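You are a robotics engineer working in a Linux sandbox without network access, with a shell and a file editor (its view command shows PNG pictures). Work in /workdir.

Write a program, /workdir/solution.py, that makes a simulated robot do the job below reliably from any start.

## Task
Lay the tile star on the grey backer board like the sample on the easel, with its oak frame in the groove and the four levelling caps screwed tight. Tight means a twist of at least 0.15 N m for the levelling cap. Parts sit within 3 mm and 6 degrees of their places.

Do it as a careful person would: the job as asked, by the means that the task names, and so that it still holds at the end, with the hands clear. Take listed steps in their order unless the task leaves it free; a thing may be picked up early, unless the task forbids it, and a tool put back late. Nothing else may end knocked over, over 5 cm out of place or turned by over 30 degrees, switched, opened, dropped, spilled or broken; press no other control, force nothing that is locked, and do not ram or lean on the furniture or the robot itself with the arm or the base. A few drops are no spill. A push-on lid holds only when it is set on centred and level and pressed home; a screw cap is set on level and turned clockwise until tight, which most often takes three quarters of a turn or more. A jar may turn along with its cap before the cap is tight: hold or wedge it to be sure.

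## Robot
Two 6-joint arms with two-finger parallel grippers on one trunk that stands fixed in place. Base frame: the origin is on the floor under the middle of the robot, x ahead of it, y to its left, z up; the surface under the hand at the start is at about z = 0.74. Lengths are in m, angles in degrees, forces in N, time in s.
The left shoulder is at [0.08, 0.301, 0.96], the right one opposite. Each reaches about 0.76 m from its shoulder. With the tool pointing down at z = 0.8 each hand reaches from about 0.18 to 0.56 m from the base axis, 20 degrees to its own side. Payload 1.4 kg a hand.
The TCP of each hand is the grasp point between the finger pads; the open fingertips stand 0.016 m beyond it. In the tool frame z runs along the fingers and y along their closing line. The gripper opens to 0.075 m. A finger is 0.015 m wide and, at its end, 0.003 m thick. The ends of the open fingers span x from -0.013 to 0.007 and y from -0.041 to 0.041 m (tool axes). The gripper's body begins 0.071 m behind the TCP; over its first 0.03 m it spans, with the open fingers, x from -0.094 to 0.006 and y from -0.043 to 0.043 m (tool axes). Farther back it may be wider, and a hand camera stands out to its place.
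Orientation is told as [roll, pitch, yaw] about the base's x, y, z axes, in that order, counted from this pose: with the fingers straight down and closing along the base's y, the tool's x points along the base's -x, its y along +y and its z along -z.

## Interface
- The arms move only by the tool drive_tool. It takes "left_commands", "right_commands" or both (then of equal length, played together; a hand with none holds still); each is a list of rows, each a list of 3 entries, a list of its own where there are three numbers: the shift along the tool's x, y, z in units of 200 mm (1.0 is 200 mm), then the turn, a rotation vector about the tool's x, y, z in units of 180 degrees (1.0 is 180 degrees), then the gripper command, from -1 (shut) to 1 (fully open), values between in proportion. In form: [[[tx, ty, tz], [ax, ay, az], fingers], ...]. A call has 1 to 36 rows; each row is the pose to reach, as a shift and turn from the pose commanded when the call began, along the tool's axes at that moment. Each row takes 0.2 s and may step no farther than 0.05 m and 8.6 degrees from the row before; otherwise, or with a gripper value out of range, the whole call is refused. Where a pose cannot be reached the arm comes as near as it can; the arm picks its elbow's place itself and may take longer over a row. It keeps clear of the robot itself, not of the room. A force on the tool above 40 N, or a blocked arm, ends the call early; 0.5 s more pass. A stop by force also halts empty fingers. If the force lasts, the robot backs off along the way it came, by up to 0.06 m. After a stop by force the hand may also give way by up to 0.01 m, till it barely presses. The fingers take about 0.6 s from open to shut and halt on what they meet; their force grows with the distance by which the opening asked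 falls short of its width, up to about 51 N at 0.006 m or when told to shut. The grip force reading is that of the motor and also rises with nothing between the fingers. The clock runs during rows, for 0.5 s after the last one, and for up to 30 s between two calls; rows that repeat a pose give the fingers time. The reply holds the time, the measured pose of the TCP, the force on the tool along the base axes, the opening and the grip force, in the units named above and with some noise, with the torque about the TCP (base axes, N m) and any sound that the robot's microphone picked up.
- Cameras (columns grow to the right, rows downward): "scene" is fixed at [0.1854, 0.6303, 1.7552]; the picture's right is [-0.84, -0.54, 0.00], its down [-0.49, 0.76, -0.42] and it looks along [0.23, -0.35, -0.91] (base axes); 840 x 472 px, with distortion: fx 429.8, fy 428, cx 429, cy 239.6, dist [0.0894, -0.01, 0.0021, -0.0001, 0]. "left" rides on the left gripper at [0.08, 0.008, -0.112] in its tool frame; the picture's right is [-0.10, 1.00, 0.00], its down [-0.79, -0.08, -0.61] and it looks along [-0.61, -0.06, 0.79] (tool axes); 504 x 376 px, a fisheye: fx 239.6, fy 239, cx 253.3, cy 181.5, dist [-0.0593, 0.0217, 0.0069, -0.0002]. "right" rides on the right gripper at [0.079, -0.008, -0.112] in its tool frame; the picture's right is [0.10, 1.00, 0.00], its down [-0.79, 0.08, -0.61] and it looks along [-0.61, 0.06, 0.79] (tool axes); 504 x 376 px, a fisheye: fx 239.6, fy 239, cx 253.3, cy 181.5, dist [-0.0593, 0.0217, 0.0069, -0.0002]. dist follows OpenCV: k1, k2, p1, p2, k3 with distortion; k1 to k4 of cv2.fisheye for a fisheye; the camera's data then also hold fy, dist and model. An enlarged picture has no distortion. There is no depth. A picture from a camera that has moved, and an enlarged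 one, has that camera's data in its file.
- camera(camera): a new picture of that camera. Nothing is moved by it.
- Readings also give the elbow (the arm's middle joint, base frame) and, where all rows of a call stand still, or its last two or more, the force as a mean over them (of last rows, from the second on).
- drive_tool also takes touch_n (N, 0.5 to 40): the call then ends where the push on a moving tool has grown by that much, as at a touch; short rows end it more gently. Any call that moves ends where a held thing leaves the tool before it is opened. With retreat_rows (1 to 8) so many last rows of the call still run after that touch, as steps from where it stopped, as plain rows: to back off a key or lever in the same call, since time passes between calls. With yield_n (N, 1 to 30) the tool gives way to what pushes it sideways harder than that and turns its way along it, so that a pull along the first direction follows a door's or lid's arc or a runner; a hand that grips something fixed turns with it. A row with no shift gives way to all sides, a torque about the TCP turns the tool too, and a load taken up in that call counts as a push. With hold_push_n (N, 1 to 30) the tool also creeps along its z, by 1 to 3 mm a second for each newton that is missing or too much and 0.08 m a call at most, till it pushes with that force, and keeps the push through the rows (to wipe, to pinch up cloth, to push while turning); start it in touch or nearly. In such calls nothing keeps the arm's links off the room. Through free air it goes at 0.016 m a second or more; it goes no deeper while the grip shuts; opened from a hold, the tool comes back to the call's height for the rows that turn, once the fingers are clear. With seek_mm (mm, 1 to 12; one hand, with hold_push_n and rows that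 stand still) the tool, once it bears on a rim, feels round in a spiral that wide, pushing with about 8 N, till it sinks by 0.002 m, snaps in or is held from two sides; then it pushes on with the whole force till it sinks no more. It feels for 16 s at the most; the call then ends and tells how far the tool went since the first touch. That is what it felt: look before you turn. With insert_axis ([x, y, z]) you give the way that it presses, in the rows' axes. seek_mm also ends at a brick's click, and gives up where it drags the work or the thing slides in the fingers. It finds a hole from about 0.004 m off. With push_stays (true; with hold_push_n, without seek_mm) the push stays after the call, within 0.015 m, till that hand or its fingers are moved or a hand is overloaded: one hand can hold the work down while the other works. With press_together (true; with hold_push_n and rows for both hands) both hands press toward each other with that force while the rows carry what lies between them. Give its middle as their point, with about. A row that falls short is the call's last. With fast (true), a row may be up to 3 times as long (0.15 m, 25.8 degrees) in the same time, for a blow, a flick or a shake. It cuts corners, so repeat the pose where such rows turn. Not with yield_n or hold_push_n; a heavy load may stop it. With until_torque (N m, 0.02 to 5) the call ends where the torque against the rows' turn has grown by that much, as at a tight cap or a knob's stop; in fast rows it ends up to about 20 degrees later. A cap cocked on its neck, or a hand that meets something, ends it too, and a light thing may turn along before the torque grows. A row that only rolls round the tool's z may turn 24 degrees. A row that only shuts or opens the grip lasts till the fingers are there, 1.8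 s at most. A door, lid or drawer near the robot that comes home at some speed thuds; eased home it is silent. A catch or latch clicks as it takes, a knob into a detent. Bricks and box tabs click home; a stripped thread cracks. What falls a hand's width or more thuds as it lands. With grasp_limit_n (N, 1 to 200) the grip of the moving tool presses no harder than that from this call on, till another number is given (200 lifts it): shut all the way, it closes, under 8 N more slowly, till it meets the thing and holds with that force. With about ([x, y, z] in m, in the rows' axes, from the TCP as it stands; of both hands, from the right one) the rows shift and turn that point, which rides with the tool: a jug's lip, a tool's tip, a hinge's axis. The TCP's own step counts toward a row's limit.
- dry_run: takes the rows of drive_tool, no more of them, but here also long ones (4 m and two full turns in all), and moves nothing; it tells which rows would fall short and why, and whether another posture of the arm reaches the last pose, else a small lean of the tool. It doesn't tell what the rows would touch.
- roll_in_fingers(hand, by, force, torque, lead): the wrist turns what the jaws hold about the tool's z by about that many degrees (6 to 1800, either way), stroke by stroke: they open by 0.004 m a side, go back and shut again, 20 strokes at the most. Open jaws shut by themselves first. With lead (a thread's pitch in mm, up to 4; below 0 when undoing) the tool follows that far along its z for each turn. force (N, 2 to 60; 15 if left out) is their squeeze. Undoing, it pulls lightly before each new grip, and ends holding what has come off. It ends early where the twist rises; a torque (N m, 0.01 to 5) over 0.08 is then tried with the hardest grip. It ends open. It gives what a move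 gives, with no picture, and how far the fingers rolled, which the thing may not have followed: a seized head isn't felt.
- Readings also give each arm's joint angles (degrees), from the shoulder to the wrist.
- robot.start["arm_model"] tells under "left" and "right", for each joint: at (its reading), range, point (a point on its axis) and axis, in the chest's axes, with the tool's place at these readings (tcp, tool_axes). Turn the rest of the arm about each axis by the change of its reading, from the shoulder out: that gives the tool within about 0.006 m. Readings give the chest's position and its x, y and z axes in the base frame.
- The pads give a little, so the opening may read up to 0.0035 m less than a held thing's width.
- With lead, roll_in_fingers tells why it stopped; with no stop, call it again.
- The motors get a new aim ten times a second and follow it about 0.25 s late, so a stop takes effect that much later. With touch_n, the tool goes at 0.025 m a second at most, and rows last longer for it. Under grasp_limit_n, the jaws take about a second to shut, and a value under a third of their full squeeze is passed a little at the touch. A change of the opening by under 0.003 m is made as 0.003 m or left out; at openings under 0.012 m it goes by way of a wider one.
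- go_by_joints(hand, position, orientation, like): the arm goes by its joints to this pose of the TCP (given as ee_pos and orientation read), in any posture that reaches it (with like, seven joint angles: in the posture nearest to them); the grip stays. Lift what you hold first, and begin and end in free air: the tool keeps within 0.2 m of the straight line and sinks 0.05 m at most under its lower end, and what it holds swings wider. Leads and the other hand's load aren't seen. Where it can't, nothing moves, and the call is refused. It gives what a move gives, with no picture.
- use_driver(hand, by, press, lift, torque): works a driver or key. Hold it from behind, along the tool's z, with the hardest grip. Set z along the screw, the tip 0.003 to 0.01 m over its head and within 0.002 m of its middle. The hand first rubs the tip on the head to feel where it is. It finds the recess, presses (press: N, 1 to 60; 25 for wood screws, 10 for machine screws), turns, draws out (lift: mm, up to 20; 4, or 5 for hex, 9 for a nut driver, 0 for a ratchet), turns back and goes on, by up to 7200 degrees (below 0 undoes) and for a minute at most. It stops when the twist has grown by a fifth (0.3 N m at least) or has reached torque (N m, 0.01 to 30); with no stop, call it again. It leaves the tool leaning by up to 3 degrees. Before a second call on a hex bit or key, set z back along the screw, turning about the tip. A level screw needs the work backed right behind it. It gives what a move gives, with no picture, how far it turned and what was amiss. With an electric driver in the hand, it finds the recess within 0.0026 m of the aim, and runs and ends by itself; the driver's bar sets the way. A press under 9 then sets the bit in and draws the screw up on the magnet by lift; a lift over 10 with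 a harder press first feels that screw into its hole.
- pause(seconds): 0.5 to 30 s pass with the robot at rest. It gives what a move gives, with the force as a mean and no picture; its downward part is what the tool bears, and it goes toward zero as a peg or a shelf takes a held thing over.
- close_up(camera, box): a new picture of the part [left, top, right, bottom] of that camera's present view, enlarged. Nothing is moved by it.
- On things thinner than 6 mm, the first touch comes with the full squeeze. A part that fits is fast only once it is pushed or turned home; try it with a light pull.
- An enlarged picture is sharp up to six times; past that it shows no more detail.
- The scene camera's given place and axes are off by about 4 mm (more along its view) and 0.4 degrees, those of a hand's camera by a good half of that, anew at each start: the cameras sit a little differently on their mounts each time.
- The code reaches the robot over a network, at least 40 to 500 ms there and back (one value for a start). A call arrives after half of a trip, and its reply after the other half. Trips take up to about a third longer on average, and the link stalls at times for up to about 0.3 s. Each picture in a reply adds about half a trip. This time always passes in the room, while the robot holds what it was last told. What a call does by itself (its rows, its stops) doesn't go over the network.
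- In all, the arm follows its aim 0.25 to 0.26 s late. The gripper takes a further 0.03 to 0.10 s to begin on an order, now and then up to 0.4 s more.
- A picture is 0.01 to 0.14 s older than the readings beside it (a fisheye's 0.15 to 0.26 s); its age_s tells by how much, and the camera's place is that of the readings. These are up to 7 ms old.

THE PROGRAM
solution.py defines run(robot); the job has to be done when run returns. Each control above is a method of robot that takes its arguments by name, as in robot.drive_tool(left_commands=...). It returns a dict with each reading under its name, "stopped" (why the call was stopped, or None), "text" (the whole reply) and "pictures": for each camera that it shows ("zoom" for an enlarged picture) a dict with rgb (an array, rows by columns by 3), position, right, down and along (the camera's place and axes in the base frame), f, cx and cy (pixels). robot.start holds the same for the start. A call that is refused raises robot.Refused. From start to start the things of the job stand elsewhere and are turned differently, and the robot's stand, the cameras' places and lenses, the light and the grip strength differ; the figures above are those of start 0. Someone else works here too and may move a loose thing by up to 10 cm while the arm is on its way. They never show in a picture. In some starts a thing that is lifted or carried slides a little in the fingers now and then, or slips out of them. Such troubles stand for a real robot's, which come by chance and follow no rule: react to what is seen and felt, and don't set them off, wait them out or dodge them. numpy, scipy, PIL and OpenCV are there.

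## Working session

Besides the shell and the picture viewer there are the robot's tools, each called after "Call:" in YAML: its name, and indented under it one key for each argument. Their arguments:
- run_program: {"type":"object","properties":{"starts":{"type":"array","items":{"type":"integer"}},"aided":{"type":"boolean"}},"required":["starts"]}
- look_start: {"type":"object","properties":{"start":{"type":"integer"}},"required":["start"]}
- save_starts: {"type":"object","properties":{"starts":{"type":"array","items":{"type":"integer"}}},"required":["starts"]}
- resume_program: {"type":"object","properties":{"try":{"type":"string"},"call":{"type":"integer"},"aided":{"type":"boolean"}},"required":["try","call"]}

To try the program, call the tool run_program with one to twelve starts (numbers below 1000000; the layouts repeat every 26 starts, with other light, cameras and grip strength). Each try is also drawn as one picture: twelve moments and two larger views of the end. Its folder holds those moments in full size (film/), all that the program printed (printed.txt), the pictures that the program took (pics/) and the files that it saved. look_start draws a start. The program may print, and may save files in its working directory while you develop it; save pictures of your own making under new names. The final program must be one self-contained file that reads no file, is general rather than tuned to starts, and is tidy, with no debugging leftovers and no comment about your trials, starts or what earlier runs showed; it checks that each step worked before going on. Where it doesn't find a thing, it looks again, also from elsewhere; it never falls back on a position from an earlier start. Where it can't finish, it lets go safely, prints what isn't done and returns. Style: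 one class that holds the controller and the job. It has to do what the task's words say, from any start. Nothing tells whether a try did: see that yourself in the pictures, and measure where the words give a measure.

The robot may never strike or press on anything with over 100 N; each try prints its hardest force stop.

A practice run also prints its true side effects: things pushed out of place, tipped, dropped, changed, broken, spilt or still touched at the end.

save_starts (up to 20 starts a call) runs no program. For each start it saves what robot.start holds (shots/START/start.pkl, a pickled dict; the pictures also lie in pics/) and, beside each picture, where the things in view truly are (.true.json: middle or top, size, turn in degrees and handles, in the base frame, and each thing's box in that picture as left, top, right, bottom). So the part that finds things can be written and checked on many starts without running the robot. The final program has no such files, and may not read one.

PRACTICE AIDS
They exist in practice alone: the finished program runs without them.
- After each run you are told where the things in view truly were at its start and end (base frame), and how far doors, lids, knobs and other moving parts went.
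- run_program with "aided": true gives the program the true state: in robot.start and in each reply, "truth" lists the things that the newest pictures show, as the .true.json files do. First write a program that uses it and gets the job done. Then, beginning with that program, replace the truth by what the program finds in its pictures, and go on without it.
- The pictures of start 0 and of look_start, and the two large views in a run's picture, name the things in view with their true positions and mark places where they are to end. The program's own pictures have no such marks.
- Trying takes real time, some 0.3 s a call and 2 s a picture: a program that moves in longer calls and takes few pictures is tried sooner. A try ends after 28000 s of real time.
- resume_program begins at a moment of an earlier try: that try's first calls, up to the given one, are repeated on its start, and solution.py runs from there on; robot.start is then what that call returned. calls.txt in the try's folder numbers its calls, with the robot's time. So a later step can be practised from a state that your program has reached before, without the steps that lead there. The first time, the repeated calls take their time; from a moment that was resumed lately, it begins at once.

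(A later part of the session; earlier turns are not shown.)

```bash
cd /workdir && cat src/e_plan.py
```

```text
    # ---- Keeping clear ----

    def obstacles(self, *ignored):
        """The blocks that stand on the table or beside it. Laid tiles count smaller, as a finger goes between them."""
        blocks = self.easel_blocks() + [self.board_block(), *BODY]
        laid = [part.pose for part in self.parts if part.placed and part.kind in TILES]
        blocks += [block(frame, *LAID_TILE) for frame in [self.board, *laid]]
        for quarter in range(4):
            cross = self.board @ pose(rz(quarter * np.pi / 2)) @ shift(PITCH / 2, PITCH / 2)
            blocks += [block(cross, np.array(half) * [-MM, -MM, 0], np.array(half) * MM)
                       for half in ((13, 1.8, 5), (1.8, 13, 5), (3, 3, 22))]
            blocks.append(block(cross @ shift(83 * MM, 83 * MM), (-0.006, -0.006, 0), (0.006, 0.006, 0.005)))
        return blocks + [part_block(part.kind, part.pose) for part in self.parts
                         if not (part.placed and part.kind in TILES or any(part is other for other in ignored))]

    def clearance(self, hand, tool, opening, blocks, load=()):
        """The least gap between the blocks and an arm, with the points of a load given in the tool's frame."""
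        fingers = FINGER_POINTS[:, :3] + np.outer(FINGER_POINTS[:, 3], [0, opening / 2, 0])
        bulk = np.r_[PALM_POINTS, apply(self.arms[hand].mount, CAMERA_POINTS)]
        points = apply(tool, np.r_[fingers, bulk, np.reshape(load, (-1, 3))])
        margins = np.r_[0.03 * (TIP - fingers[:, 2]), np.full(len(bulk), 3 * MM), np.zeros(len(load))]
        joints = arm_chain(hand, arm_joints(hand, tool)[0])[0]
        links = np.r_[np.linspace(joints[2], joints[3], 5), joints[4:5], [apply(tool, [-0.044, 0, -0.13])]]
        points, margins = np.r_[points, links], np.r_[margins, np.full(len(links), 0.045)]
        least = (points[:, 2] - TABLE - margins + 5 * MM * (np.arange(len(points)) < len(fingers))).min()
        for tall in (True, False):
            near = [each for each in blocks if (each[1].max() > 0.11) == tall
                    and (tall or np.linalg.norm(each[0][:3, 3] - tool[:3, 3]) < 0.3)]
            low = tall | (points[:, 2] - margins < TABLE + 0.07)
            least = min(least, (gaps(points[low], near) - margins[low]).min(initial=1.0))
        return least

    def route(self, hand, goal, opening, load=(), ignored=()):
        """Poses through which a swing to the goal keeps clear of everything, or None."""
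        start, blocks = self.true_tool(hand), self.obstacles(*ignored)
        need = min(8 * MM, *(0.7 * self.clearance(hand, end, opening, blocks, load) for end in (start, goal)))

        def drawn_back(tool, rise, back):
            return shift(*UP * rise - rz(self.bearing(hand, tool[:3, 3]))[:, 0] * back) @ tool

        def clear(first, second):
            q = [arm_joints(hand, tool)[0] for tool in (first, second)]
            count = int(max(np.linalg.norm((second - first)[:3, 3]) / 0.02, np.abs(q[1] - q[0]).max() / 0.1)) + 2
            return self.ease(hand, second) > -3 * MM and all(
                self.clearance(hand, arm_chain(hand, between)[2], opening, blocks, load) >= need
                for between in np.linspace(*q, count + 1)[1:])

        ways = [[]] + [[drawn_back(start, rise, out), drawn_back(goal, rise, back)]
                       for rise in (0.015, 0.04, 0.08, 0.14) for out, back in product((0, 0.06, 0.15), repeat=2)]
        for way in ways:
            stops = [start, *way, goal]
            if all(clear(*leg) for leg in zip(stops, stops[1:])):
                return stops[1:]
        return None

    # ---- Planning ----

    @staticmethod
    @cache
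    def grasps(kind):
        """The ways to hold a part, cheapest first: the tool's pose in its frame as it is taken, and once it hangs."""
        leans = np.array([0, 10, 20, 28, 36, 42, 47, 50]) * DEG
        if kind == "strip":
            ways = product(leans, np.array([-70, -45, -22, 0, 22, 45, 70, 85]) * MM,
                           np.array([0, -12, 12, -24, 24, -36, 36, -45, 45]) * DEG, (0, 2))
        elif kind == "cap":
            ways = product(leans, [0], [0], np.arange(0, 4, 0.25))
        elif kind not in SLOT:
            ways = product(leans, np.array([-0.2, 0, 0.2] if "strip" in kind else [0]) * SIZE[kind][0], [0], (0, 2))
        else:
            ways = product(leans, np.array([0, 17]) * MM, [0], range(4))
        result = []
        for lean, back, roll, quarter in ways:
            tool = pose(ry(-lean) @ DOWN, (-back, 0, 0)) @ shift(-3 * MM * np.sin(lean), 0, -TIP)
            tool = shift(z=GRIP_HEIGHT[kind] - apply(tool, [6.1 * MM, 0, TIP])[2]) @ tool
            turn = pose(rz(quarter * np.pi / 2))
            deeper = shift(z=-max(abs(roll) / (6 * DEG) - 4, 0) * MM)
            result.append(SimpleNamespace(
                tool=turn @ turned(rx(roll), SIZE[kind] * [0, 0, 0.75]) @ deeper @ tool, grip=turn @ tool, roll=roll,
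                way=(lean, back, quarter % (4 / SYMMETRY[kind])), plain=not roll and quarter < 4 / SYMMETRY[kind],
                cost=(lean / (45 * DEG)) ** 2 + (roll / (12 * DEG)) ** 2 + (back / 0.3 / SIZE[kind][0]) ** 2
                + (kind == "strip") * np.sin(lean) * max(0.02 - back, 0) / 0.015,
                tips=False))
            if kind == "fallen cap" and quarter == 2 and lean > 25 * DEG:
                result.append(SimpleNamespace(tool=turn @ tool, grip=TIPPING @ turn @ tool, cost=result[-1].cost - 8, tips=True))
        return sorted(result, key=lambda grasp: grasp.cost)

    def strain(self, hand, tools, opening, blocks, slack=0.0):
        """What it costs to bring a hand to these poses, or infinity. Tight spots and past failures cost more."""
        ease = room = 1.0
        for tool in tools:
            ease = min(ease, self.ease(hand, tool))
            if ease < -slack or tool[1, 3] * SIDE[hand] < -0.2:
                return np.inf
        for tool in tools:
            room = min(room, self.clearance(hand, tool, opening, blocks))
            if room < 1 * MM - slack:
                return np.inf
        failed = self.failed_at(hand, tools)
        if failed > 2:
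            return np.inf
        return 1.5 * np.exp(-ease / 0.015) + 5 * np.exp(-ease / 0.004) + 4 * np.exp(-room / 0.0025) + 2.5 * failed

    def failed_at(self, hand, tools):
        """How often something has gone wrong with this hand at about one of these poses."""
        return sum(other == hand and any(np.linalg.norm((tool - where)[:3, 3]) < 0.015
                                         and np.linalg.norm((tool - where)[:3, :3]) < 0.17 for tool in tools)
                   for other, where in self.failures)

    def failure(self, hand, tool, reason):
        """A setback that counts against a tool pose in the plans to come."""
        self.failures.append((hand, tool))
        return Setback(reason)

    def table_strain(self, hand, kind, tool, blocks):
        """The cost of taking or leaving a part on the table, and the opening that suits."""
        tools = [shift(z=rise) @ tool for rise in (0, 0.015, HOVER)]
        cost = self.strain(hand, tools, OPENING[kind], blocks)
        narrow = OPENING[kind] - 9 * MM
        if cost <= 0.5 or self.ease(hand, tool) < 0:
            return cost, OPENING[kind]
        return min((cost, OPENING[kind]), (0.5 + self.strain(hand, tools, narrow, blocks), narrow))

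    def filled(self, kind, quarter):
        return any(slot.part and (slot.kind, slot.quarter) == (kind, quarter % 4) for slot in self.slots)

    def seating(self, slot, grip, tilt, attempt=0):
        """The steps that bring a held part home: its pose and the force on it in the slot's frame, and the rows."""
        if slot.kind == "strip":
            return self.strip_seating(slot, tilt)
        return self.cap_seating(attempt) if slot.kind == "cap" else self.tile_seating(slot, grip)

    @staticmethod
    def cap_seating(attempt):
        """Rub a cap over its stem till it drops on, and start its thread. Each attempt aims a little elsewhere."""
        aside = rz(2.4 * attempt)[:, 0] * np.sqrt(attempt) * MM
        steps = [(pose(rz(20 * DEG), aside + rise * UP), 0 * UP, rows) for rise, rows in ((0.024, 0), (0.012, 4))]
        for k in range(9):
            way = rz(k * np.pi / 4)[:, 0]
            place = aside + 1.2 * MM * way + 0.012 * UP
            steps.append((pose(rz((20 - 3 * k) * DEG), place), 0.45 * way - 1.7 * UP, 1 + (k == 0)))
        return steps + [(pose(rz(-turn * DEG), THREAD * UP), -3 * UP, 3) for turn in (10, 20)]

    def tile_seating(self, slot, grip):
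        """Set a tile down short of the spacers and slide it up to them; one between two spacers goes in edge first."""
        x, y, z = np.eye(3)
        outward = x if slot.kind == "blue" else x + y
        pinched = np.round(np.abs(grip[:3, 1])) * (0.7 if slot.kind == "green" else -0.7 * x)
        fence = sum((rz(k * np.pi / 2)[:, 0] for k in range(1 if slot.kind == "blue" else 2)
                     if self.filled("strip", slot.quarter + k)), np.zeros(3))
        short, home = shift(*(3.5 * outward - 2.5 * fence) * MM), shift(*-0.6 * MM * outward)
        entry = short @ shift(y=3.5 * MM) @ turned(rx(6.5 * DEG), -0.028 * y) if slot.kind == "blue" else short
        steps = [(shift(z=0.028) @ entry, 0 * z, 0), (shift(z=0.007) @ entry, 0 * z, 5)]
        if fence.any():
            dipped = entry @ turned(Rotation.from_rotvec(np.cross(z, fence) * 6.5 * DEG).as_matrix(), 0.028 * fence)
            way = ((13, -4.5, 4), (13, 1, 3), (2, 0.5, 4)) if slot.kind == "blue" else ((8, -4.5, 4), (1, -3.5, 3), (0, 0.5, 4))
            steps = [(shift(*(rise * z + out * fence) * MM) @ dipped, 0 * z, rows)
                     for rise, out, rows in ((27, -4.5, 0), *way)]
        steps += [(entry, -1.2 * z, 4), (entry, -1.5 * z, 1)]
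        if slot.kind == "blue":
            steps += [(shift(y=-4.1 * MM) @ entry, -1.5 * z - 2.5 * y, 5), (shift(y=-0.6 * MM) @ short, -2 * z - 2 * y, 4)]
        return steps + [(home, -1.5 * z - 3 * outward, 5), (home, -1.2 * z - 0.3 * outward + pinched, 2)]

    def strip_seating(self, slot, tilt):
        """Dip a strip's inner edge into the groove, slide it up to the tiles, which squares them, and press it home.

        It is then drawn toward its tail, so that its head drops in. Unless the tail meets another strip there,
        the head is pushed up to the end of the groove. The last steps pull it outward, which only a strip in the
        groove withstands. Where reach is short it stays tilted; a steeply tilted one is set on the edge of the bed.
        """
        x, y, z = np.eye(3)
        tilted = turned(rx(-tilt), 0.006 * y)
        if tilt == STEEP:
            return [(shift(-2.5 * MM, 2.8 * MM, rise * MM) @ tilted, -force * z, rows)
                    for rise, force, rows in ((32, 0, 0), (11, 0, 6), (5, 1.5, 5), (5, 1, 1))]
        upright = tilted if tilt > STRIP_TILTS[0] else shift()
        head_low, tail_low = (turned(ry(end * 1.5 * DEG), end * 0.095 * x) for end in (1, -1))
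        boxed = self.filled("strip", slot.quarter - 1)
        entry = shift(6 * MM) @ tail_low @ tilted if boxed else tilted
        steps = [(shift(0, out * MM, rise * MM) @ entry, force, rows) for out, rise, force, rows in (
            (-8, 30, 0 * z, 0), (-8, 12, 0 * z, 4), (-8, 5 - 6 * np.sin(tilt), -1.0 * z, 4),
            (0, 3, -1.5 * z + 4 * y, 7), (0, 0, -3.5 * z + 2 * y, 3))]
        if boxed:
            steps += [(tail_low @ tilted, -2 * z + y - 4.5 * x, 7), (tilted, -4 * z + y - 2.5 * x, 4)]
        else:
            steps += [(shift(-7 * MM) @ head_low @ upright, -2.5 * z + 0.8 * y - 2.5 * x, 7),
                      (head_low @ upright, -2 * z + 0.5 * y + 4 * x, 8), (upright, -4 * z + y + 1.5 * x, 4)]
        return steps + [(upright, -4 * z - y, 4), (upright, -1.5 * z - 3 * y, 4)]

    @staticmethod
    def caging(grip):
        """How to work a strip from the bed into the groove: the tool's pose at a fingertip, and that tip's way.

        The strip leans on the outer finger, while the inner one slides over the bed and pushes its foot off the edge.
        """
        roll = STEEP + 7 * DEG
        corner = np.array([6.1 * MM, np.sign(grip[1, 1]) * CAGE / 2, TIP])
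        turn, along = rx(-roll) @ grip[:3, :3], apply(grip, corner)[0] - 3 * MM
        return pose(turn, -turn @ corner), [shift(along, y * MM, 6.3 * MM) for y in (13.5, 5.5, 12)]

    def ending(self, hand, grip, slots, blocks, slack=0.0):
        """The easiest way to bring a part that is held so into one of the slots, or None."""
        options = []
        for slot in slots:
            frame, count = self.board @ slot.frame, SYMMETRY[slot.kind]
            tilts = [0.0]
            if slot.kind == "strip":
                tilts = [STEEP] if slot.early and not self.filled("blue", slot.quarter) else STRIP_TILTS
            for turn, tilt in product(np.arange(count) * 2 * np.pi / count, tilts):
                alike = pose(rz(turn)) @ grip
                if self.ease(hand, frame @ pose(rx(-tilt)) @ alike) > -10 * MM - slack:
                    steps = self.seating(slot, alike, tilt)[::-1]
                    tools = [frame @ step @ alike for step, _, _ in steps[:-1:len(steps) // 5 + 1] + steps[-1:]]
                    if tilt == STEEP:
                        tool, way = self.caging(alike)
                        tools.append(frame @ shift(z=3 * MM) @ way[1] @ tool)
                    cost = (tilt / (12 * DEG)) ** 2 + self.strain(hand, tools, RELEASE[slot.kind], blocks, slack)
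                    cost += slot.kind == "strip" and self.filled("strip", slot.quarter - 1)
                    options.append(SimpleNamespace(hand=hand, grip=alike, cost=cost, slot=slot, tilt=tilt))
        return min((option for option in options if option.cost < np.inf), key=lambda option: option.cost, default=None)

    def direct_way(self, parts, slots):
        """The cheapest way to pick one of the parts up so that it can be seated without letting go, or None."""
        blocks, around = self.obstacles(), [self.obstacles(part) for part in parts]
        best, least, endings = None, np.inf, {}
        for grasp, hand in product(self.grasps(parts[0].kind), SIDE):
            if grasp.cost >= least or abs(grasp.roll) > 30 * DEG:
                break
            for part, others in zip(parts, around):
                if endings.get((hand, grasp.way), True) is None:
                    break
                cost, opening = self.table_strain(hand, part.kind, part.pose @ grasp.tool, others)
                if cost + grasp.cost < least:
                    if (hand, grasp.way) not in endings:
                        endings[hand, grasp.way] = self.ending(hand, grasp.grip, slots, blocks)
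                    ending = endings[hand, grasp.way]
                    if ending and cost + grasp.cost + ending.cost < least:
                        least = cost + grasp.cost + ending.cost
                        best = SimpleNamespace(hand=hand, part=part, tool=grasp.tool, grip=grasp.grip, opening=opening)
        return best

    def beginnings(self, part, count=6, move=np.eye(4)):
        """The easiest ways to pick a part up, where it is or after a move."""
        blocks, result = self.obstacles(part), []
        for grasp, hand in product(self.grasps(part.kind), SIDE):
            if len(result) == count and grasp.cost > result[-1].cost:
                break
            cost, opening = self.table_strain(hand, part.kind, move @ part.pose @ grasp.tool, blocks)
            if cost < np.inf:
                result.append(SimpleNamespace(hand=hand, part=part, tool=grasp.tool, grip=grasp.grip, opening=opening,
                                              cost=cost + grasp.cost, tips=grasp.tips))
                result = sorted(result, key=lambda start: start.cost)[:count]
        return result

    def sweeps(self, slot):
        """The ways to turn a cap on its stem: hand, grip, and the yaws from which and to which a stroke goes."""
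        blocks, frame, result = self.obstacles(slot.part), self.board @ slot.frame, []
        for hand, grasp in product(SIDE, self.grasps("cap")):
            if grasp.plain:
                yaws = self.bearing(hand, frame[:3, 3]) - yaw_of(frame) + np.arange(70, -71, -10) * DEG
                free = "".join("+" if self.strain(hand, [frame @ pose(rz(yaw), rise * UP) @ grasp.grip for rise in (0, 0.015)],
                                                  0.036, blocks) < 2 else " " for yaw in yaws)
                run = max(free.split(), key=len, default="")
                if len(run) > 3:
                    result.append(SimpleNamespace(hand=hand, grip=grasp.grip, first=yaws[free.index(run)],
                                                  span=(len(run) - 1) * 10 * DEG, cost=20 / len(run) + grasp.cost))
        return result

    def facing(self, hand, kind, frame, grip):
        """Of the grips that are alike on a part at this pose, the one that points most nearly away from the arm."""
        step = 2 * np.pi / SYMMETRY[kind]
        off = yaw_of(frame @ grip @ pose(DOWN)) - self.bearing(hand, frame[:3, 3])
        return pose(rz(-step * round(off / step))) @ grip

    def room_for(self, kind, frame, blocks):
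        """The gap between a part at this pose and the blocks; below zero where it leaves the known tabletop."""
        points = apply(frame, PART_POINTS[kind])
        local = apply(inverse(self.board), points)[:, :2]
        inside = np.all((local >= self.extent[0]) & (local <= self.extent[1]))
        return gaps(points, blocks).min() if inside else -1.0

    def spots(self, part, shunned=None):
        """Free poses on the table for a part, with their costs: roomy and handy ones first."""
        blocks, result = self.obstacles(part), []
        yaws = np.arange(0, 360 / SYMMETRY[part.kind], 30) * DEG
        for x, y in product(*(np.arange(low, high, 0.025) for low, high in self.extent.T)):
            place = apply(self.board, (x, y, 3 * MM - BED_HEIGHT))
            reach = np.hypot(place[0] - 0.06, abs(place[1]) - 0.3)
            if not 0.22 < reach < 0.6 or gaps(place[None], blocks)[0] < 0.03:
                continue
            cost = ((reach - 0.4) / 0.15) ** 2 + np.linalg.norm(place - part.pose[:3, 3]) / 0.4
            if shunned is not None:
                cost += 20 * np.exp(-np.linalg.norm(place - shunned) / 0.1) + 20 * np.exp(-np.hypot(x, y) / 0.1)
            for yaw in yaws:
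                room = self.room_for(part.kind, flat(place, TABLE, yaw), blocks)
                if room > 0.012:
                    result.append((cost + 3 * np.exp(-room / 0.02), flat(place, TABLE, yaw)))
        return sorted(result, key=lambda spot: spot[0])

    def staging(self, part, holds, endings=(), shunned=None):
        """Where to set a part down from one of the holds, so that it can be taken again for one of the endings."""
        blocks, options = self.obstacles(part), []

        def easiest(ways, frame):
            grips = [self.facing(way.hand, part.kind, frame, way.grip) for way in ways]
            costs = [self.table_strain(way.hand, part.kind, frame @ grip, blocks)[0] + way.cost
                     for way, grip in zip(ways, grips)]
            return min(zip(costs, ways, grips), key=lambda option: option[0], default=(0.0,))

        for cost, frame in self.spots(part, shunned):
            cost += easiest(endings, frame)[0]
            if cost < np.inf:
                more, hold, grip = easiest(holds, frame)
                if more < np.inf:
                    options.append(SimpleNamespace(hold=hold, frame=frame, grip=grip, cost=cost + more))
            if len(options) == 40:
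                break
        return min(options, key=lambda option: option.cost, default=None)

    def endings(self, slots, blocks, count=4):
        """For each hand, the easiest ways to seat a part in one of the slots."""
        result = []
        for hand in SIDE:
            best = []
            for grasp in self.grasps(slots[0].kind):
                if grasp.plain and (len(best) < count or grasp.cost < best[-1].cost):
                    ending = self.ending(hand, grasp.grip, slots, blocks)
                    if ending:
                        ending.cost += grasp.cost
                        best = sorted(best + [ending], key=lambda option: option.cost)[:count]
            result += best
        return result

    def meeting(self, giver, taker, grip):
        """The tool poses in which a fallen strip passes from hand to hand, and the taker's grip on it. Or None."""
        blocks, roll, options = self.obstacles(), SIDE[giver] * 45 * DEG, []
        along = apply(grip, [0, 0, TIP])[0]
        for x, pitch, turn, apart in product((0.37, 0.42, 0.47), (0, 0.25, 0.5), (0, np.pi), (0.05, -0.05)):
            middle = pose(ry(pitch), (x, 0, 0.84 + 0.1 * pitch))
            taking = pose(DOWN, (along * np.cos(turn) + apart, 0, 14 * MM + TIP))
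            tools = [middle @ pose(rx(-roll) @ rz(turn)) @ shift(z=-6 * MM) @ grip,
                     middle @ pose(rx(roll)) @ shift(z=-12 * MM) @ taking]
            cost = sum(self.strain(hand, [tool, tool @ shift(z=-0.05)], 0.045, blocks)
                       for hand, tool in zip((giver, taker), tools))
            options.append((cost + pitch + 10 * abs(taking[0, 3]), *tools, taking))
        best = min(options, key=lambda option: option[0])
        return best[1:] if best[0] < np.inf else None

    @staticmethod
    def slides(part):
        """The ways in which a part slides: straight when pushed toward its middle, swinging when pushed at an end.

        Each gives its cost, the direction into the face, that of the push, a point on its line, and one step.
        """
        middle, along, result = middle_of(part.kind, part.pose), rz(yaw_of(part.pose))[:, 0], []
        faces, slants = {"strip": (2, [0]), "cap": (16, [0])}.get(part.kind, (4, [0, 0.3, -0.3]))
        for angle, slant in product(np.arange(faces) * 2 * np.pi / faces, slants):
            way = rz(angle + slant) @ along
            result.append((2 * abs(slant), rz(angle) @ along, way, middle, shift(*way * 0.02)))
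        quarters, off, pivot, cost = ((1, 3), 0.08, 0.08, 5) if part.kind == "strip" else (range(4), 0.017, 0.065, 1)
        for quarter, end in product(quarters, (1, -1)) if part.kind != "cap" else ():
            way = rz(quarter * np.pi / 2) @ along
            aside = end * np.cross(way, UP)
            result.append((cost, way, way, middle + off * aside,
                           turned(rz(end * 0.02 / (off + pivot)), middle - pivot * aside)))
        return result

    def pushers(self, part, inward, way, point, moves):
        """Stances in which the shut fingers glide on the table or hook over a part's top: hand, cost and tool poses."""
        points = apply(part.pose, PART_POINTS[part.kind])
        foot, top = points[:, 2].min(), points[:, 2].max()
        for low, hand, lean, spin, yaw in product((foot + 1.5 * MM, top - 4.5 * MM), SIDE,
                                                  np.array([0, 20, 35, 45, 52, 58, 64]) * DEG,
                                                  np.array([0, 90, -90]) * DEG, np.array([0, 22, -22]) * DEG):
            turn = rz(self.bearing(hand, point) + yaw) @ ry(-lean) @ rz(spin) @ DOWN
            fingers = FINGER_POINTS[:, :3] @ turn.T
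            rise = fingers[:, 2] - fingers[:, 2].min()
            lead = np.where(low + rise < top, fingers @ inward, -1)
            touch = fingers[lead > lead.max() - 0.5 * MM].mean(0)
            overhang = lead.max() - lead[rise < 1 * MM].max()
            face = point - way * ((point - points[points[:, 2] > low - 2 * MM]) @ inward).max() / (way @ inward)
            track = [face - max(7 * MM - overhang, 1 * MM) * inward] + [apply(move, face) for move in moves]
            cost = (lean / (60 * DEG)) ** 2 + overhang / 0.02 + (low - foot > 2 * MM) + 2 * (inward @ turn[:, 0] < -0.3)
            yield hand, cost, [pose(turn, np.r_[(place - touch)[:2], low - fingers[:, 2].min()]) for place in track]

    def pushing(self, part):
        """The easiest push that brings a part toward where it is easy to take, or None."""
        blocks, best, least = self.obstacles(part), None, np.inf
        gap = min(gaps(apply(part.pose, PART_POINTS[part.kind]), blocks).min() - 2 * MM, 5 * MM)
        for cost, inward, way, point, step in self.slides(part):
            moves, ends = [step], []
            while len(moves) < 12 and self.room_for(part.kind, moves[-1] @ part.pose, blocks) > gap:
                ends += [(start.cost + len(moves) / 2, len(moves)) for start in self.beginnings(part, 1, moves[-1])
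                         if start.cost < AWKWARD[part.kind] - 1.5]
                if len(ends) > 1:
                    break
                moves.append(step @ moves[-1])
            if not ends:
                continue
            more, count = min(ends)
            moves = moves[:min(max(count, 2), 4)]
            for hand, total, tools in self.pushers(part, inward, way, point, moves):
                total += cost + more
                if total < least:
                    total += self.strain(hand, [*tools, shift(z=0.025) @ tools[0]], 0.0, blocks)
                if total < least:
                    best, least = SimpleNamespace(hand=hand, part=part, tools=tools, move=moves[-1], cost=total), total
        return best
```

```bash
cd /workdir && cat src/g_hold.py src/h_job.py src/z_run.py
```

```text
    # ---- Handling parts ----

    def go(self, hand, goal, opening=None):
        """Bring a hand to a pose on a clear way, with its fingers at an opening unless they hold something."""
        for other, arm in self.arms.items():
            if other != hand and not arm.parked:
                self.park(other)
        arm = self.arms[hand]
        held = arm.held
        load = apply(held.pose, PART_POINTS[held.part.kind]) if held else ()
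        way = self.route(hand, goal, arm.opening if held else opening, load, [held and held.part])
        if way is None:
            raise self.failure(hand, goal, "there is no clear way")
        arm.parked = False
        for stops in (way, [goal]):
            self.swing(hand, stops, None if held else 2 * opening / OPEN - 1)
            off = np.linalg.norm((self.true_tool(hand) - goal)[:3, 3])
            if not 0.008 < off < 0.025:
                break
        if off > 0.012:
            raise self.failure(hand, goal, "the hand did not get there")

    def lift(self, hand, height=HOVER):
        tool = self.true_tool(hand)
        self.slide(hand, [shift(z=rise) @ tool for rise in (0.012, height)], pace=5 * MM)

    def look_at(self, hand, kind):
        return self.look(hand, WIDE_VIEW if kind == "strip" else NEAR_VIEW, margin=7)

    def find_again(self, hand, part):
        """The pose of a part just below the hand. Where it is not there, its surroundings are put in doubt."""
        view = self.look_at(hand, part.kind)
        found = self.refit(view, part)
        self.robot.say('seen', round(found.score, 2), round(found.share, 2), tw(inverse(part.pose) @ found.pose))
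        if not found.good or self.pattern_differs(view, part.kind, found.pose):
            self.forget(part)
            self.doubts.append(part.pose[:3, 3])
            self.lift(hand, 0.025)
            raise Setback("a part is not where it was")
        part.kind, part.pose = settled(part.kind, found.pose)
        return found.pose

    def lookout(self, start):
        """Where to look at a part before taking it: above the grip, or so far back that its near end shows."""
        tool = shift(z=HOVER) @ start.part.pose @ start.tool
        unseen = apply(inverse(tool) @ start.part.pose, PART_POINTS[start.part.kind])[:, 0].max() - 0.08
        back = shift(*tool[:2, 0] * max(unseen, 0) / (tool[:2, 0] @ tool[:2, 0])) @ tool
        return back if self.strain(start.hand, [back], start.opening, self.obstacles()) < 6 else tool

    def pick(self, start):
        """Take a part and lift it."""
        hand, part = start.hand, start.part
        arm = self.arms[hand]
        self.go(hand, self.lookout(start), start.opening)
        seen = self.find_again(hand, part)
        rises = (HOVER, SIZE[part.kind][2] - GRIP_HEIGHT[part.kind] + 5 * MM)
        self.slide(hand, [shift(z=rise) @ seen @ start.tool for rise in rises], pace=6 * MM)
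        for _ in range(3):
            self.slide(hand, [seen @ start.tool], pace=3 * MM)
            high = (self.true_tool(hand) - seen @ start.tool)[2, 3]
            self.robot.say('down', ((self.true_tool(hand) - seen @ start.tool)[:3, 3] / MM).round(1))
            if -2.5 * MM < high < 2 * MM:
                break
        if high < 3.5 * MM:
            self.set_fingers(hand, 0.0)
        if abs(arm.opening - HELD_OPENING[part.kind]) > 2.5 * MM:
            self.set_fingers(hand, start.opening)
            self.lift(hand)
            self.doubts.append(part.pose[:3, 3])
            raise self.failure(hand, part.pose @ start.tool, "the fingers did not get hold")
        off = to_twist(inverse(self.true_tool(hand)) @ seen @ start.tool) * [0, 1, 0, 1, 0, 1]
        taken = from_twist(off) @ inverse(start.grip)
        arm.held = SimpleNamespace(part=part, pose=taken, taken=taken, plain=inverse(start.grip))
        self.slide(hand, [shift(z=0.012) @ seen @ start.tool, shift(z=HOVER) @ seen @ start.tool], pace=6 * MM)

    def rename_grip(self, hand, grip):
        """Count the held part's frame so that the tool has about this pose in it, as far as its symmetry allows."""
        held = self.arms[hand].held
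        step = 2 * np.pi / SYMMETRY[held.part.kind]
        turn = pose(rz(-step * round(yaw_of(grip @ held.pose) / step)))
        held.pose, held.taken, held.plain = held.pose @ turn, held.taken @ turn, held.plain @ turn

    def let_go(self, hand, opening):
        arm = self.arms[hand]
        frame, part = self.true_tool(hand) @ arm.held.pose, arm.held.part
        arm.held = None
        self.set_fingers(hand, opening)
        self.lift(hand)
        return part, frame

    def put_down(self, hand, spot):
        """Set the held part on a free spot of the table."""
        held = self.arms[hand].held
        self.rename_grip(hand, spot.grip)
        grip = inverse(held.pose)
        if self.table_strain(hand, held.part.kind, spot.frame @ grip, self.obstacles(held.part))[0] == np.inf:
            lowest = apply(spot.grip @ held.pose, PART_POINTS[held.part.kind])[:, 2].min()
            grip = shift(z=-lowest) @ spot.grip
        self.go(hand, shift(z=HOVER) @ spot.frame @ grip)
        self.bear(hand, grip, [(shift(z=0.008) @ spot.frame, 0 * UP, 5), (spot.frame, -1.5 * UP, 4),
                               (spot.frame, -1.0 * UP, 1)])
        part, frame = self.let_go(hand, OPENING[held.part.kind] - 9 * MM)
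        part.pose = flat(frame[:2, 3], TABLE, yaw_of(frame))
        self.find_again(hand, part)

    def tip_up(self, hand, spot):
        """Set a fallen cap on its rim, so far upright that it tips onto its foot when the fingers open."""
        self.go(hand, shift(z=HOVER) @ spot.frame @ spot.grip)
        self.bear(hand, spot.grip, [(shift(z=6 * MM) @ spot.frame, 0 * UP, 6), (spot.frame, -1.0 * UP, 5)])
        part, _ = self.let_go(hand, RELEASE["fallen cap"])
        self.forget(part)
        self.doubts.append(spot.frame[:3, 3])

    def hand_over(self, hand):
        """Pass a fallen strip to the other hand, which takes it by its sides and so holds it upright."""
        other = next(each for each in SIDE if each != hand)
        giver, taker = self.arms[hand], self.arms[other]
        part, meeting = giver.held.part, self.meeting(hand, other, inverse(giver.held.pose))
        if meeting is None:
            raise Setback("the hands cannot meet")
        giving, taking, grip = meeting
        self.go(hand, giving)
        taking = self.true_tool(hand) @ inverse(giving) @ taking
        giver.parked = True
        try:
            self.go(other, taking @ shift(z=-HOVER), OPENING["strip"])
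            self.slide(other, [taking], pace=4 * MM)
            self.set_fingers(other, 0.0)
            self.robot.say('taken', taker.opening, giver.opening)
            if abs(taker.opening - HELD_OPENING["strip"]) > 2.5 * MM:
                self.draw_back(other)
                raise Setback("the other hand did not get hold")
            part.kind, giver.held = "strip", None
            taker.held = SimpleNamespace(part=part, pose=inverse(grip), taken=inverse(grip), plain=inverse(grip))
            self.draw_back(hand)
        finally:
            giver.parked = False

    def draw_back(self, hand):
        """Open the fingers and withdraw along them."""
        self.set_fingers(hand, 0.045)
        self.slide(hand, [self.true_tool(hand) @ shift(z=-0.05)])

    def move(self, part, endings=(), shunned=None):
        """Carry a part to a free spot of the table. Tells whether there was a way to."""
        starts = self.beginnings(part, 6)
        spot = starts and self.staging(part, starts, endings, shunned)
        if spot:
            self.robot.say('MOVE', part.kind, spot.hold.hand, spot.hold.tips, part.pose[:2, 3], spot.frame[:2, 3], round(yaw_of(spot.frame) / DEG), round(spot.cost, 1))
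            self.pick(spot.hold)
            (self.tip_up if spot.hold.tips else self.put_down)(spot.hold.hand, spot)
        return bool(spot)

    def put_aside(self, hand):
        held = self.arms[hand].held
        spot = self.staging(held.part, [SimpleNamespace(hand=hand, grip=inverse(held.plain), cost=0.0)])
        if spot is None:
            raise Unfinished("there is no room to set a part down")
        self.put_down(hand, spot)

    def push(self, way):
        """Push a part along with the shut fingers."""
        hand, part = way.hand, way.part
        self.go(hand, shift(z=0.025) @ way.tools[0], 0.0)
        found = self.refit(self.look_at(hand, part.kind), part)
        self.robot.say('push', round(found.score, 2), round(found.share, 2), tw(inverse(part.pose) @ found.pose))
        if found.share > 0.4 and found.score < GOOD_FIT[part.kind] - 0.15:
            self.doubts.append(part.pose[:3, 3])
            raise self.failure(hand, way.tools[0], "a part is not where it was")
        off = shift(*(found.pose - part.pose)[:3, 3] * (found.share > 0.4))
        tips = [off @ tool @ shift(z=TIP) for tool in way.tools]
        down = -1.2 * UP
        steps = [(shift(z=0.008) @ tips[0], 0 * UP, 4), (tips[0], down, 5)]
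        steps += [(second, 0.8 * unit((second - first)[:3, 3]) + down, 5) for first, second in zip(tips, tips[1:])]
        self.bear(hand, shift(z=-TIP), steps + [(tips[-1], down, 1), (0.7 * tips[-1] + 0.3 * tips[-2], 0 * UP, 3)])
        self.failures.append((hand, way.tools[0]))
        part.pose = way.move @ part.pose
        self.doubts.append(part.pose[:3, 3])
        self.lift(hand)

    def seat(self, hand, slots):
        """Bring the held part home in the easiest of the slots, and let go."""
        held = self.arms[hand].held
        part = held.part
        ending = self.ending(hand, inverse(held.plain), slots, self.obstacles(part))
        if ending is None:
            raise Setback("the part cannot be seated as it is held")
        slot = ending.slot
        self.robot.say('SEAT', part.kind, slot.quarter, hand, round(np.arccos(-ending.grip[2, 2]) / DEG), round(ending.tilt / DEG), round(ending.cost, 1))
        self.rename_grip(hand, ending.grip)
        self.go(hand, self.board @ slot.frame @ self.seating(slot, ending.grip, ending.tilt)[0][0] @ inverse(held.pose))
        for attempt in range(10 if part.kind == "cap" else 3):
            view = self.look_at(hand, part.kind)
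            if not self.fit_held(view):
                raise Setback("the part sits awry in the fingers")
            frame, grip = self.fit_board(view) @ slot.frame, inverse(held.pose)
            if not self.ending(hand, grip, [slot], self.obstacles(part), slack=4 * MM):
                raise Setback("the part has slid too far in the fingers")
            steps = [(frame @ step, frame[:3, :3] @ force, rows)
                     for step, force, rows in self.seating(slot, grip, ending.tilt, attempt)]
            self.slide(hand, [steps[0][0] @ grip], pace=4 * MM)
            self.bear(hand, grip, steps[1:])
            if ending.tilt == STEEP:
                self.trim(hand, steps[1:])
            miss = inverse(steps[-1][0]) @ self.true_tool(hand) @ held.pose
            self.robot.say('miss', tw(miss))
            if self.is_home(part.kind, miss):
                break
            self.slide(hand, [shift(z=0.012) @ self.true_tool(hand), steps[0][0] @ grip], pace=5 * MM)
        else:
            self.suspect = True
            raise self.failure(hand, steps[0][0] @ grip, "the part does not go home")
        if part.kind == "strip":
            self.relax(hand)
        if ending.tilt == STEEP:
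            self.ease_in(hand, frame)
        else:
            self.let_go(hand, RELEASE[part.kind])
        self.lay(part, slot)
        view = self.look_at(hand, part.kind)
        view.correction = self.board @ inverse(self.fit_board(view))
        self.notes = []
        self.suspect = not all([self.is_laid([view], each) for each in self.unclamped()])
        self.robot.say('END', *[n for n in self.notes if '!' in n or n[:2] == f"{slot.kind[0]}{slot.quarter}"])

    def trim(self, hand, steps):
        """Set a strip down anew till it stands just inside the edge of the bed, with little to spare either way."""
        held, goal, aside = self.arms[hand].held, steps[-1][0], 0.0
        for _ in range(3):
            short = 1 * MM - (inverse(goal) @ self.true_tool(hand) @ held.pose)[1, 3]
            self.robot.say('trim', round(short / MM, 1))
            if abs(short) < 1.2 * MM:
                return
            aside += 0.8 * short
            self.bear(hand, inverse(held.pose), [(frame @ shift(y=aside), force, rows) for frame, force, rows in steps])

    @staticmethod
    def is_home(kind, miss):
        """Whether a part that misses its last step by this much has gone home."""
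        gone = apply(miss, FOOTPRINT[kind]) - FOOTPRINT[kind]
        if kind == "strip":
            return abs(gone[:, 1].mean()) < 5.5 * MM and np.all(np.abs(gone) < np.array([11, 8, 6]) * MM)
        return gone[:, 2].max() < 2.8 * MM and np.abs(miss[:2, 3]).max() < 6 * MM

    def ease_in(self, hand, frame):
        """Let go of a strip that leans on the edge of the bed, and work it into the groove between the fingers.

        Fingers that stand wider than they are told would close on the strip as soon as both touch it.
        """
        arm = self.arms[hand]
        tool, way = self.caging(inverse(arm.held.pose))
        ready, pushed, back = (frame @ place for place in way)
        arm.held = None
        self.set_fingers(hand, CAGE)
        arm.grip = max(arm.grip, 2 * (arm.opening + 0.2 * MM) / OPEN - 1)
        outward = -frame[:3, 1]
        self.bear(hand, tool, [(ready, 0 * UP, 8), (ready, -1.6 * UP, 4), (ready, 0.7 * outward - 1.5 * UP, 3),
                               (pushed, outward - 1.5 * UP, 16), (pushed, 1.8 * outward - 1.7 * UP, 6)])
        self.bear(hand, tool, [(shift(z=2 * MM) @ back, 0 * UP, 8)])
        self.set_fingers(hand, 32 * MM)
        self.lift(hand)

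    def tighten(self, slot):
        """Turn a cap clockwise, stroke by stroke, till two strokes in a row end on the twist asked for."""
        sweep = min(self.sweeps(slot), key=lambda option: option.cost, default=None)
        if sweep is None:
            return self.clear_away((self.board @ slot.frame)[:3, 3])
        hand, grip, rows = sweep.hand, sweep.grip, int(sweep.span / (7 * DEG)) + 1
        self.go(hand, self.board @ slot.frame @ pose(rz(sweep.first), 0.022 * UP) @ grip, RELEASE["cap"])
        frame = self.fit_board(self.look_at(hand, "cap")) @ slot.frame
        stops, limit = 0, slot.turned + 1.5 * THREAD_TURN
        while stops < 2 and slot.turned < limit:
            rise = (1 * MM + THREAD * max(1 - slot.turned / THREAD_TURN, 0)) * UP
            first, last = (frame @ pose(rz(yaw), rise) for yaw in (sweep.first, sweep.first - sweep.span))
            self.slide(hand, [first @ grip], pace=13 * MM if slot.turned else 4 * MM)
            self.set_fingers(hand, 0.0)
            if abs(self.arms[hand].opening - HELD_OPENING["cap"]) > 2.5 * MM:
                break
            reply = self.bear(hand, grip, [(last, -1.0 * UP, rows)], until_torque=TIGHT)
            gone = sweep.span - to_twist(inverse(last @ grip) @ self.true_tool(hand))[:3] @ grip[2, :3]
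            slot.turned += gone
            stops = stops * (gone < 25 * DEG) + 1 if reply["stopped"] else 0
            if stops: self.robot.say('stop', round(gone / DEG), round(slot.turned / DEG))
            self.relax(hand)
            self.set_fingers(hand, RELEASE["cap"])
        if stops < 2:
            self.set_fingers(hand, RELEASE["cap"])
        self.lift(hand, 0.025)
        if stops < 2:
            self.suspect = True
            raise self.failure(hand, first @ grip, "a cap does not get tight")
        slot.tight, slot.part.pose = True, self.board @ slot.frame

    # ---- The job ----

    def open_slots(self):
        """The slots whose turn it is. A strip that is tilted in goes before the tiles.

        The strips go in clockwise from the far one, which leaves their tails free; far caps go first.
        """
        def rank(slot):
            within = {"strip": -slot.quarter % 4, "cap": slot.quarter in (1, 2)}.get(slot.kind, 0)
            return (-1, 0) if slot.early else (list(SLOT).index(slot.kind), within)

        slots = [slot for slot in self.slots if not slot.part]
        return [slot for slot in slots if rank(slot) == min(map(rank, slots))]

    def clear_away(self, place, spared=None):
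        """Move the loose part that is most in the way of reaching a place."""
        def hindrance(part):
            base = np.array([0.06, 0.3 * np.sign(place[1]), place[2]])
            way = place + unit(base - place) * np.array([[0], [0.05], [0.1]])
            return gaps(way, [part_block(part.kind, part.pose)]).min()

        for part in sorted(self.loose(), key=hindrance)[:5]:
            if part.cleared < 2 and part is not spared and hindrance(part) < 0.15:
                part.cleared += 1
                if self.move(part, shunned=place):
                    return
        raise Unfinished("there is no way to get at a part or at its place")

    def strays(self):
        """The loose parts that have fallen over or do not rest on the table, the highest first."""
        parts = [part for part in self.loose() if part.cleared < 4 and (part.kind not in SLOT or part.pose[2, 3] != TABLE)]
        return sorted(parts, key=lambda part: -middle_of(part.kind, part.pose)[2])

    def put_right(self, part):
        """Bring a stray part to stand on the table, or else to where it can be stood up."""
        part.cleared += 1
        self.suspect |= gaps(apply(part.pose, PART_POINTS[part.kind]), [self.board_block()]).min() < 0.02
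        starts = part.kind == "fallen strip" and self.beginnings(part, 1)
        if starts:
            self.pick(starts[0])
            return self.hand_over(starts[0].hand)
        tippings = [SimpleNamespace(hand=hand, grip=grasp.tool, cost=0.0)
                    for hand, grasp in product(SIDE, self.grasps(part.kind)) if grasp.tips]
        if not self.move(part, tippings):
            self.push_one([part])

    def fill(self, slots):
        """Seat a part in one of the slots, or else do what has to come before that."""
        kind = slots[0].kind
        parts = self.loose(kind)
        if not parts:
            self.search(self.board[:3, 3], 50)
            if not self.loose(kind) and not self.strays():
                raise Unfinished(f"a {NAME[kind]} that can be laid was not found")
            return
        if not any(start.cost < AWKWARD[kind] for part in parts for start in self.beginnings(part, 1)):
            if self.push_one(parts):
                return
        start = self.direct_way(parts, slots)
        if start:
            self.pick(start)
            return self.seat(start.hand, slots)
        endings = self.endings(slots, self.obstacles())
        if not endings:
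            return self.clear_away((self.board @ slots[0].frame)[:3, 3])
        if not any(self.move(part, endings) for part in parts) and not self.push_one(parts):
            self.clear_away(parts[0].pose[:3, 3], parts[0])

    def push_one(self, parts):
        """Push one of the parts to where it is easier to take. Tells whether there was a way to."""
        way = min(filter(None, map(self.pushing, parts)), key=lambda option: option.cost, default=None)
        if way:
            self.robot.say('DRAG', way.part.kind, way.part.pose[:2, 3], (way.move @ way.part.pose)[:2, 3], way.hand, round((apply(way.tools[0], [0, 0, TIP])[2] - TABLE) / MM), round(np.arccos(-way.tools[0][2, 2]) / DEG), round(way.cost, 1))
            self.push(way)
        return way is not None

    def unclamped(self):
        """The filled slots whose parts are not yet held by a tight cap."""
        caps = [slot.frame[:2, 3] for slot in self.slots if slot.tight]
        return [slot for slot in self.slots
                if slot.part and all(np.linalg.norm(slot.frame[:2, 3] - cap) > 0.045 for cap in caps)]

    def inspect(self):
        """Look over the board. Parts that are not in their places have to be found anew."""
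        views = self.views_of(self.board[:3, 3], 0.13)
        if not views:
            raise Setback("the board cannot be looked at")
        self.inspected, self.suspect = True, False
        self.notes = []
        for slot in [slot for slot in self.unclamped() if not self.is_laid(views, slot)]:
            print(f"A {NAME[slot.kind]} is not in its place")
            self.doubts.append(slot.part.pose[:3, 3])
            self.forget(slot.part)
            slot.part, slot.doubted = None, slot.doubted + 1
        self.robot.say('INSPECT', len(views), *self.notes)
        if self.missing() and not self.doubts:
            self.take_stock(views)

    def step(self):
        """Do the next thing. Tells whether there was anything left to do."""
        slots = self.open_slots()
        holding = [hand for hand, arm in self.arms.items() if arm.held]
        slack = [slot for slot in self.slots if slot.kind == "cap" and slot.part and not slot.tight]
        capless = not any(self.filled("cap", quarter) for quarter in range(4))
        if holding:
            self.put_aside(holding[0])
        elif self.doubts:
            self.search(self.doubts.pop(), 6)
        elif self.strays():
            self.put_right(self.strays()[0])
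        elif self.suspect or not self.inspected and not slack and (not slots or slots[0].kind == "cap" and capless):
            self.inspect()
        elif slack:
            self.tighten(slack[0])
        elif slots:
            self.fill(slots)
        else:
            return False
        return True

    def work(self):
        """Work step by step, and plan anew after each setback."""
        setbacks = 0
        for _ in range(150):
            try:
                self.robot.keep(self)
                if not self.step():
                    return
            except (Setback, self.robot.Refused) as setback:
                setbacks += 1
                print(f"Setback: {setback}")
                if setbacks > 12:
                    break
        raise Unfinished("too much went wrong")

    def choose_early_strips(self):
        """Mark the strips that would be hard to reach over the tiles."""
        blocks = self.obstacles(*self.loose())
        blocks += [block(self.board @ slot.frame, *LAID_TILE) for slot in self.slots if slot.kind in TILES]
        for slot in self.slots:
            slot.early = slot.kind == "strip" and not any(way.cost < 3.7 for way in self.endings([slot], blocks, 1))

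    def withdraw(self, hand):
        """Set down what a hand still holds, and park it."""
        arm = self.arms[hand]
        with suppress(Setback, Unfinished, self.robot.Refused):
            if arm.held:
                self.put_aside(hand)
        with suppress(Setback, self.robot.Refused):
            if arm.held:
                tool = self.true_tool(hand)
                height = apply(tool @ arm.held.pose, PART_POINTS[arm.held.part.kind])[:, 2].min() - TABLE
                self.slide(hand, [shift(z=-height) @ tool], touch_n=4)
                self.let_go(hand, OPENING[arm.held.part.kind])
        with suppress(Setback, self.robot.Refused):
            if not arm.parked:
                self.park(hand)

    def do_job(self):
        try:
            self.get_ready()
            self.choose_early_strips()
            self.work()
        except (Setback, Unfinished, self.robot.Refused) as reason:
            print(f"Cannot go on: {reason}")
        for hand in SIDE:
            self.withdraw(hand)
        undone = [f"a {NAME[slot.kind]} is not {'tight' if slot.part else 'laid'}" for slot in self.slots
                  if not slot.part or slot.kind == "cap" and not slot.tight]
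        print("Not done: " + ", ".join(undone) if undone else "The star is laid and framed, and its caps are tight")


def run(robot):
    TileStar(robot).do_job()
```

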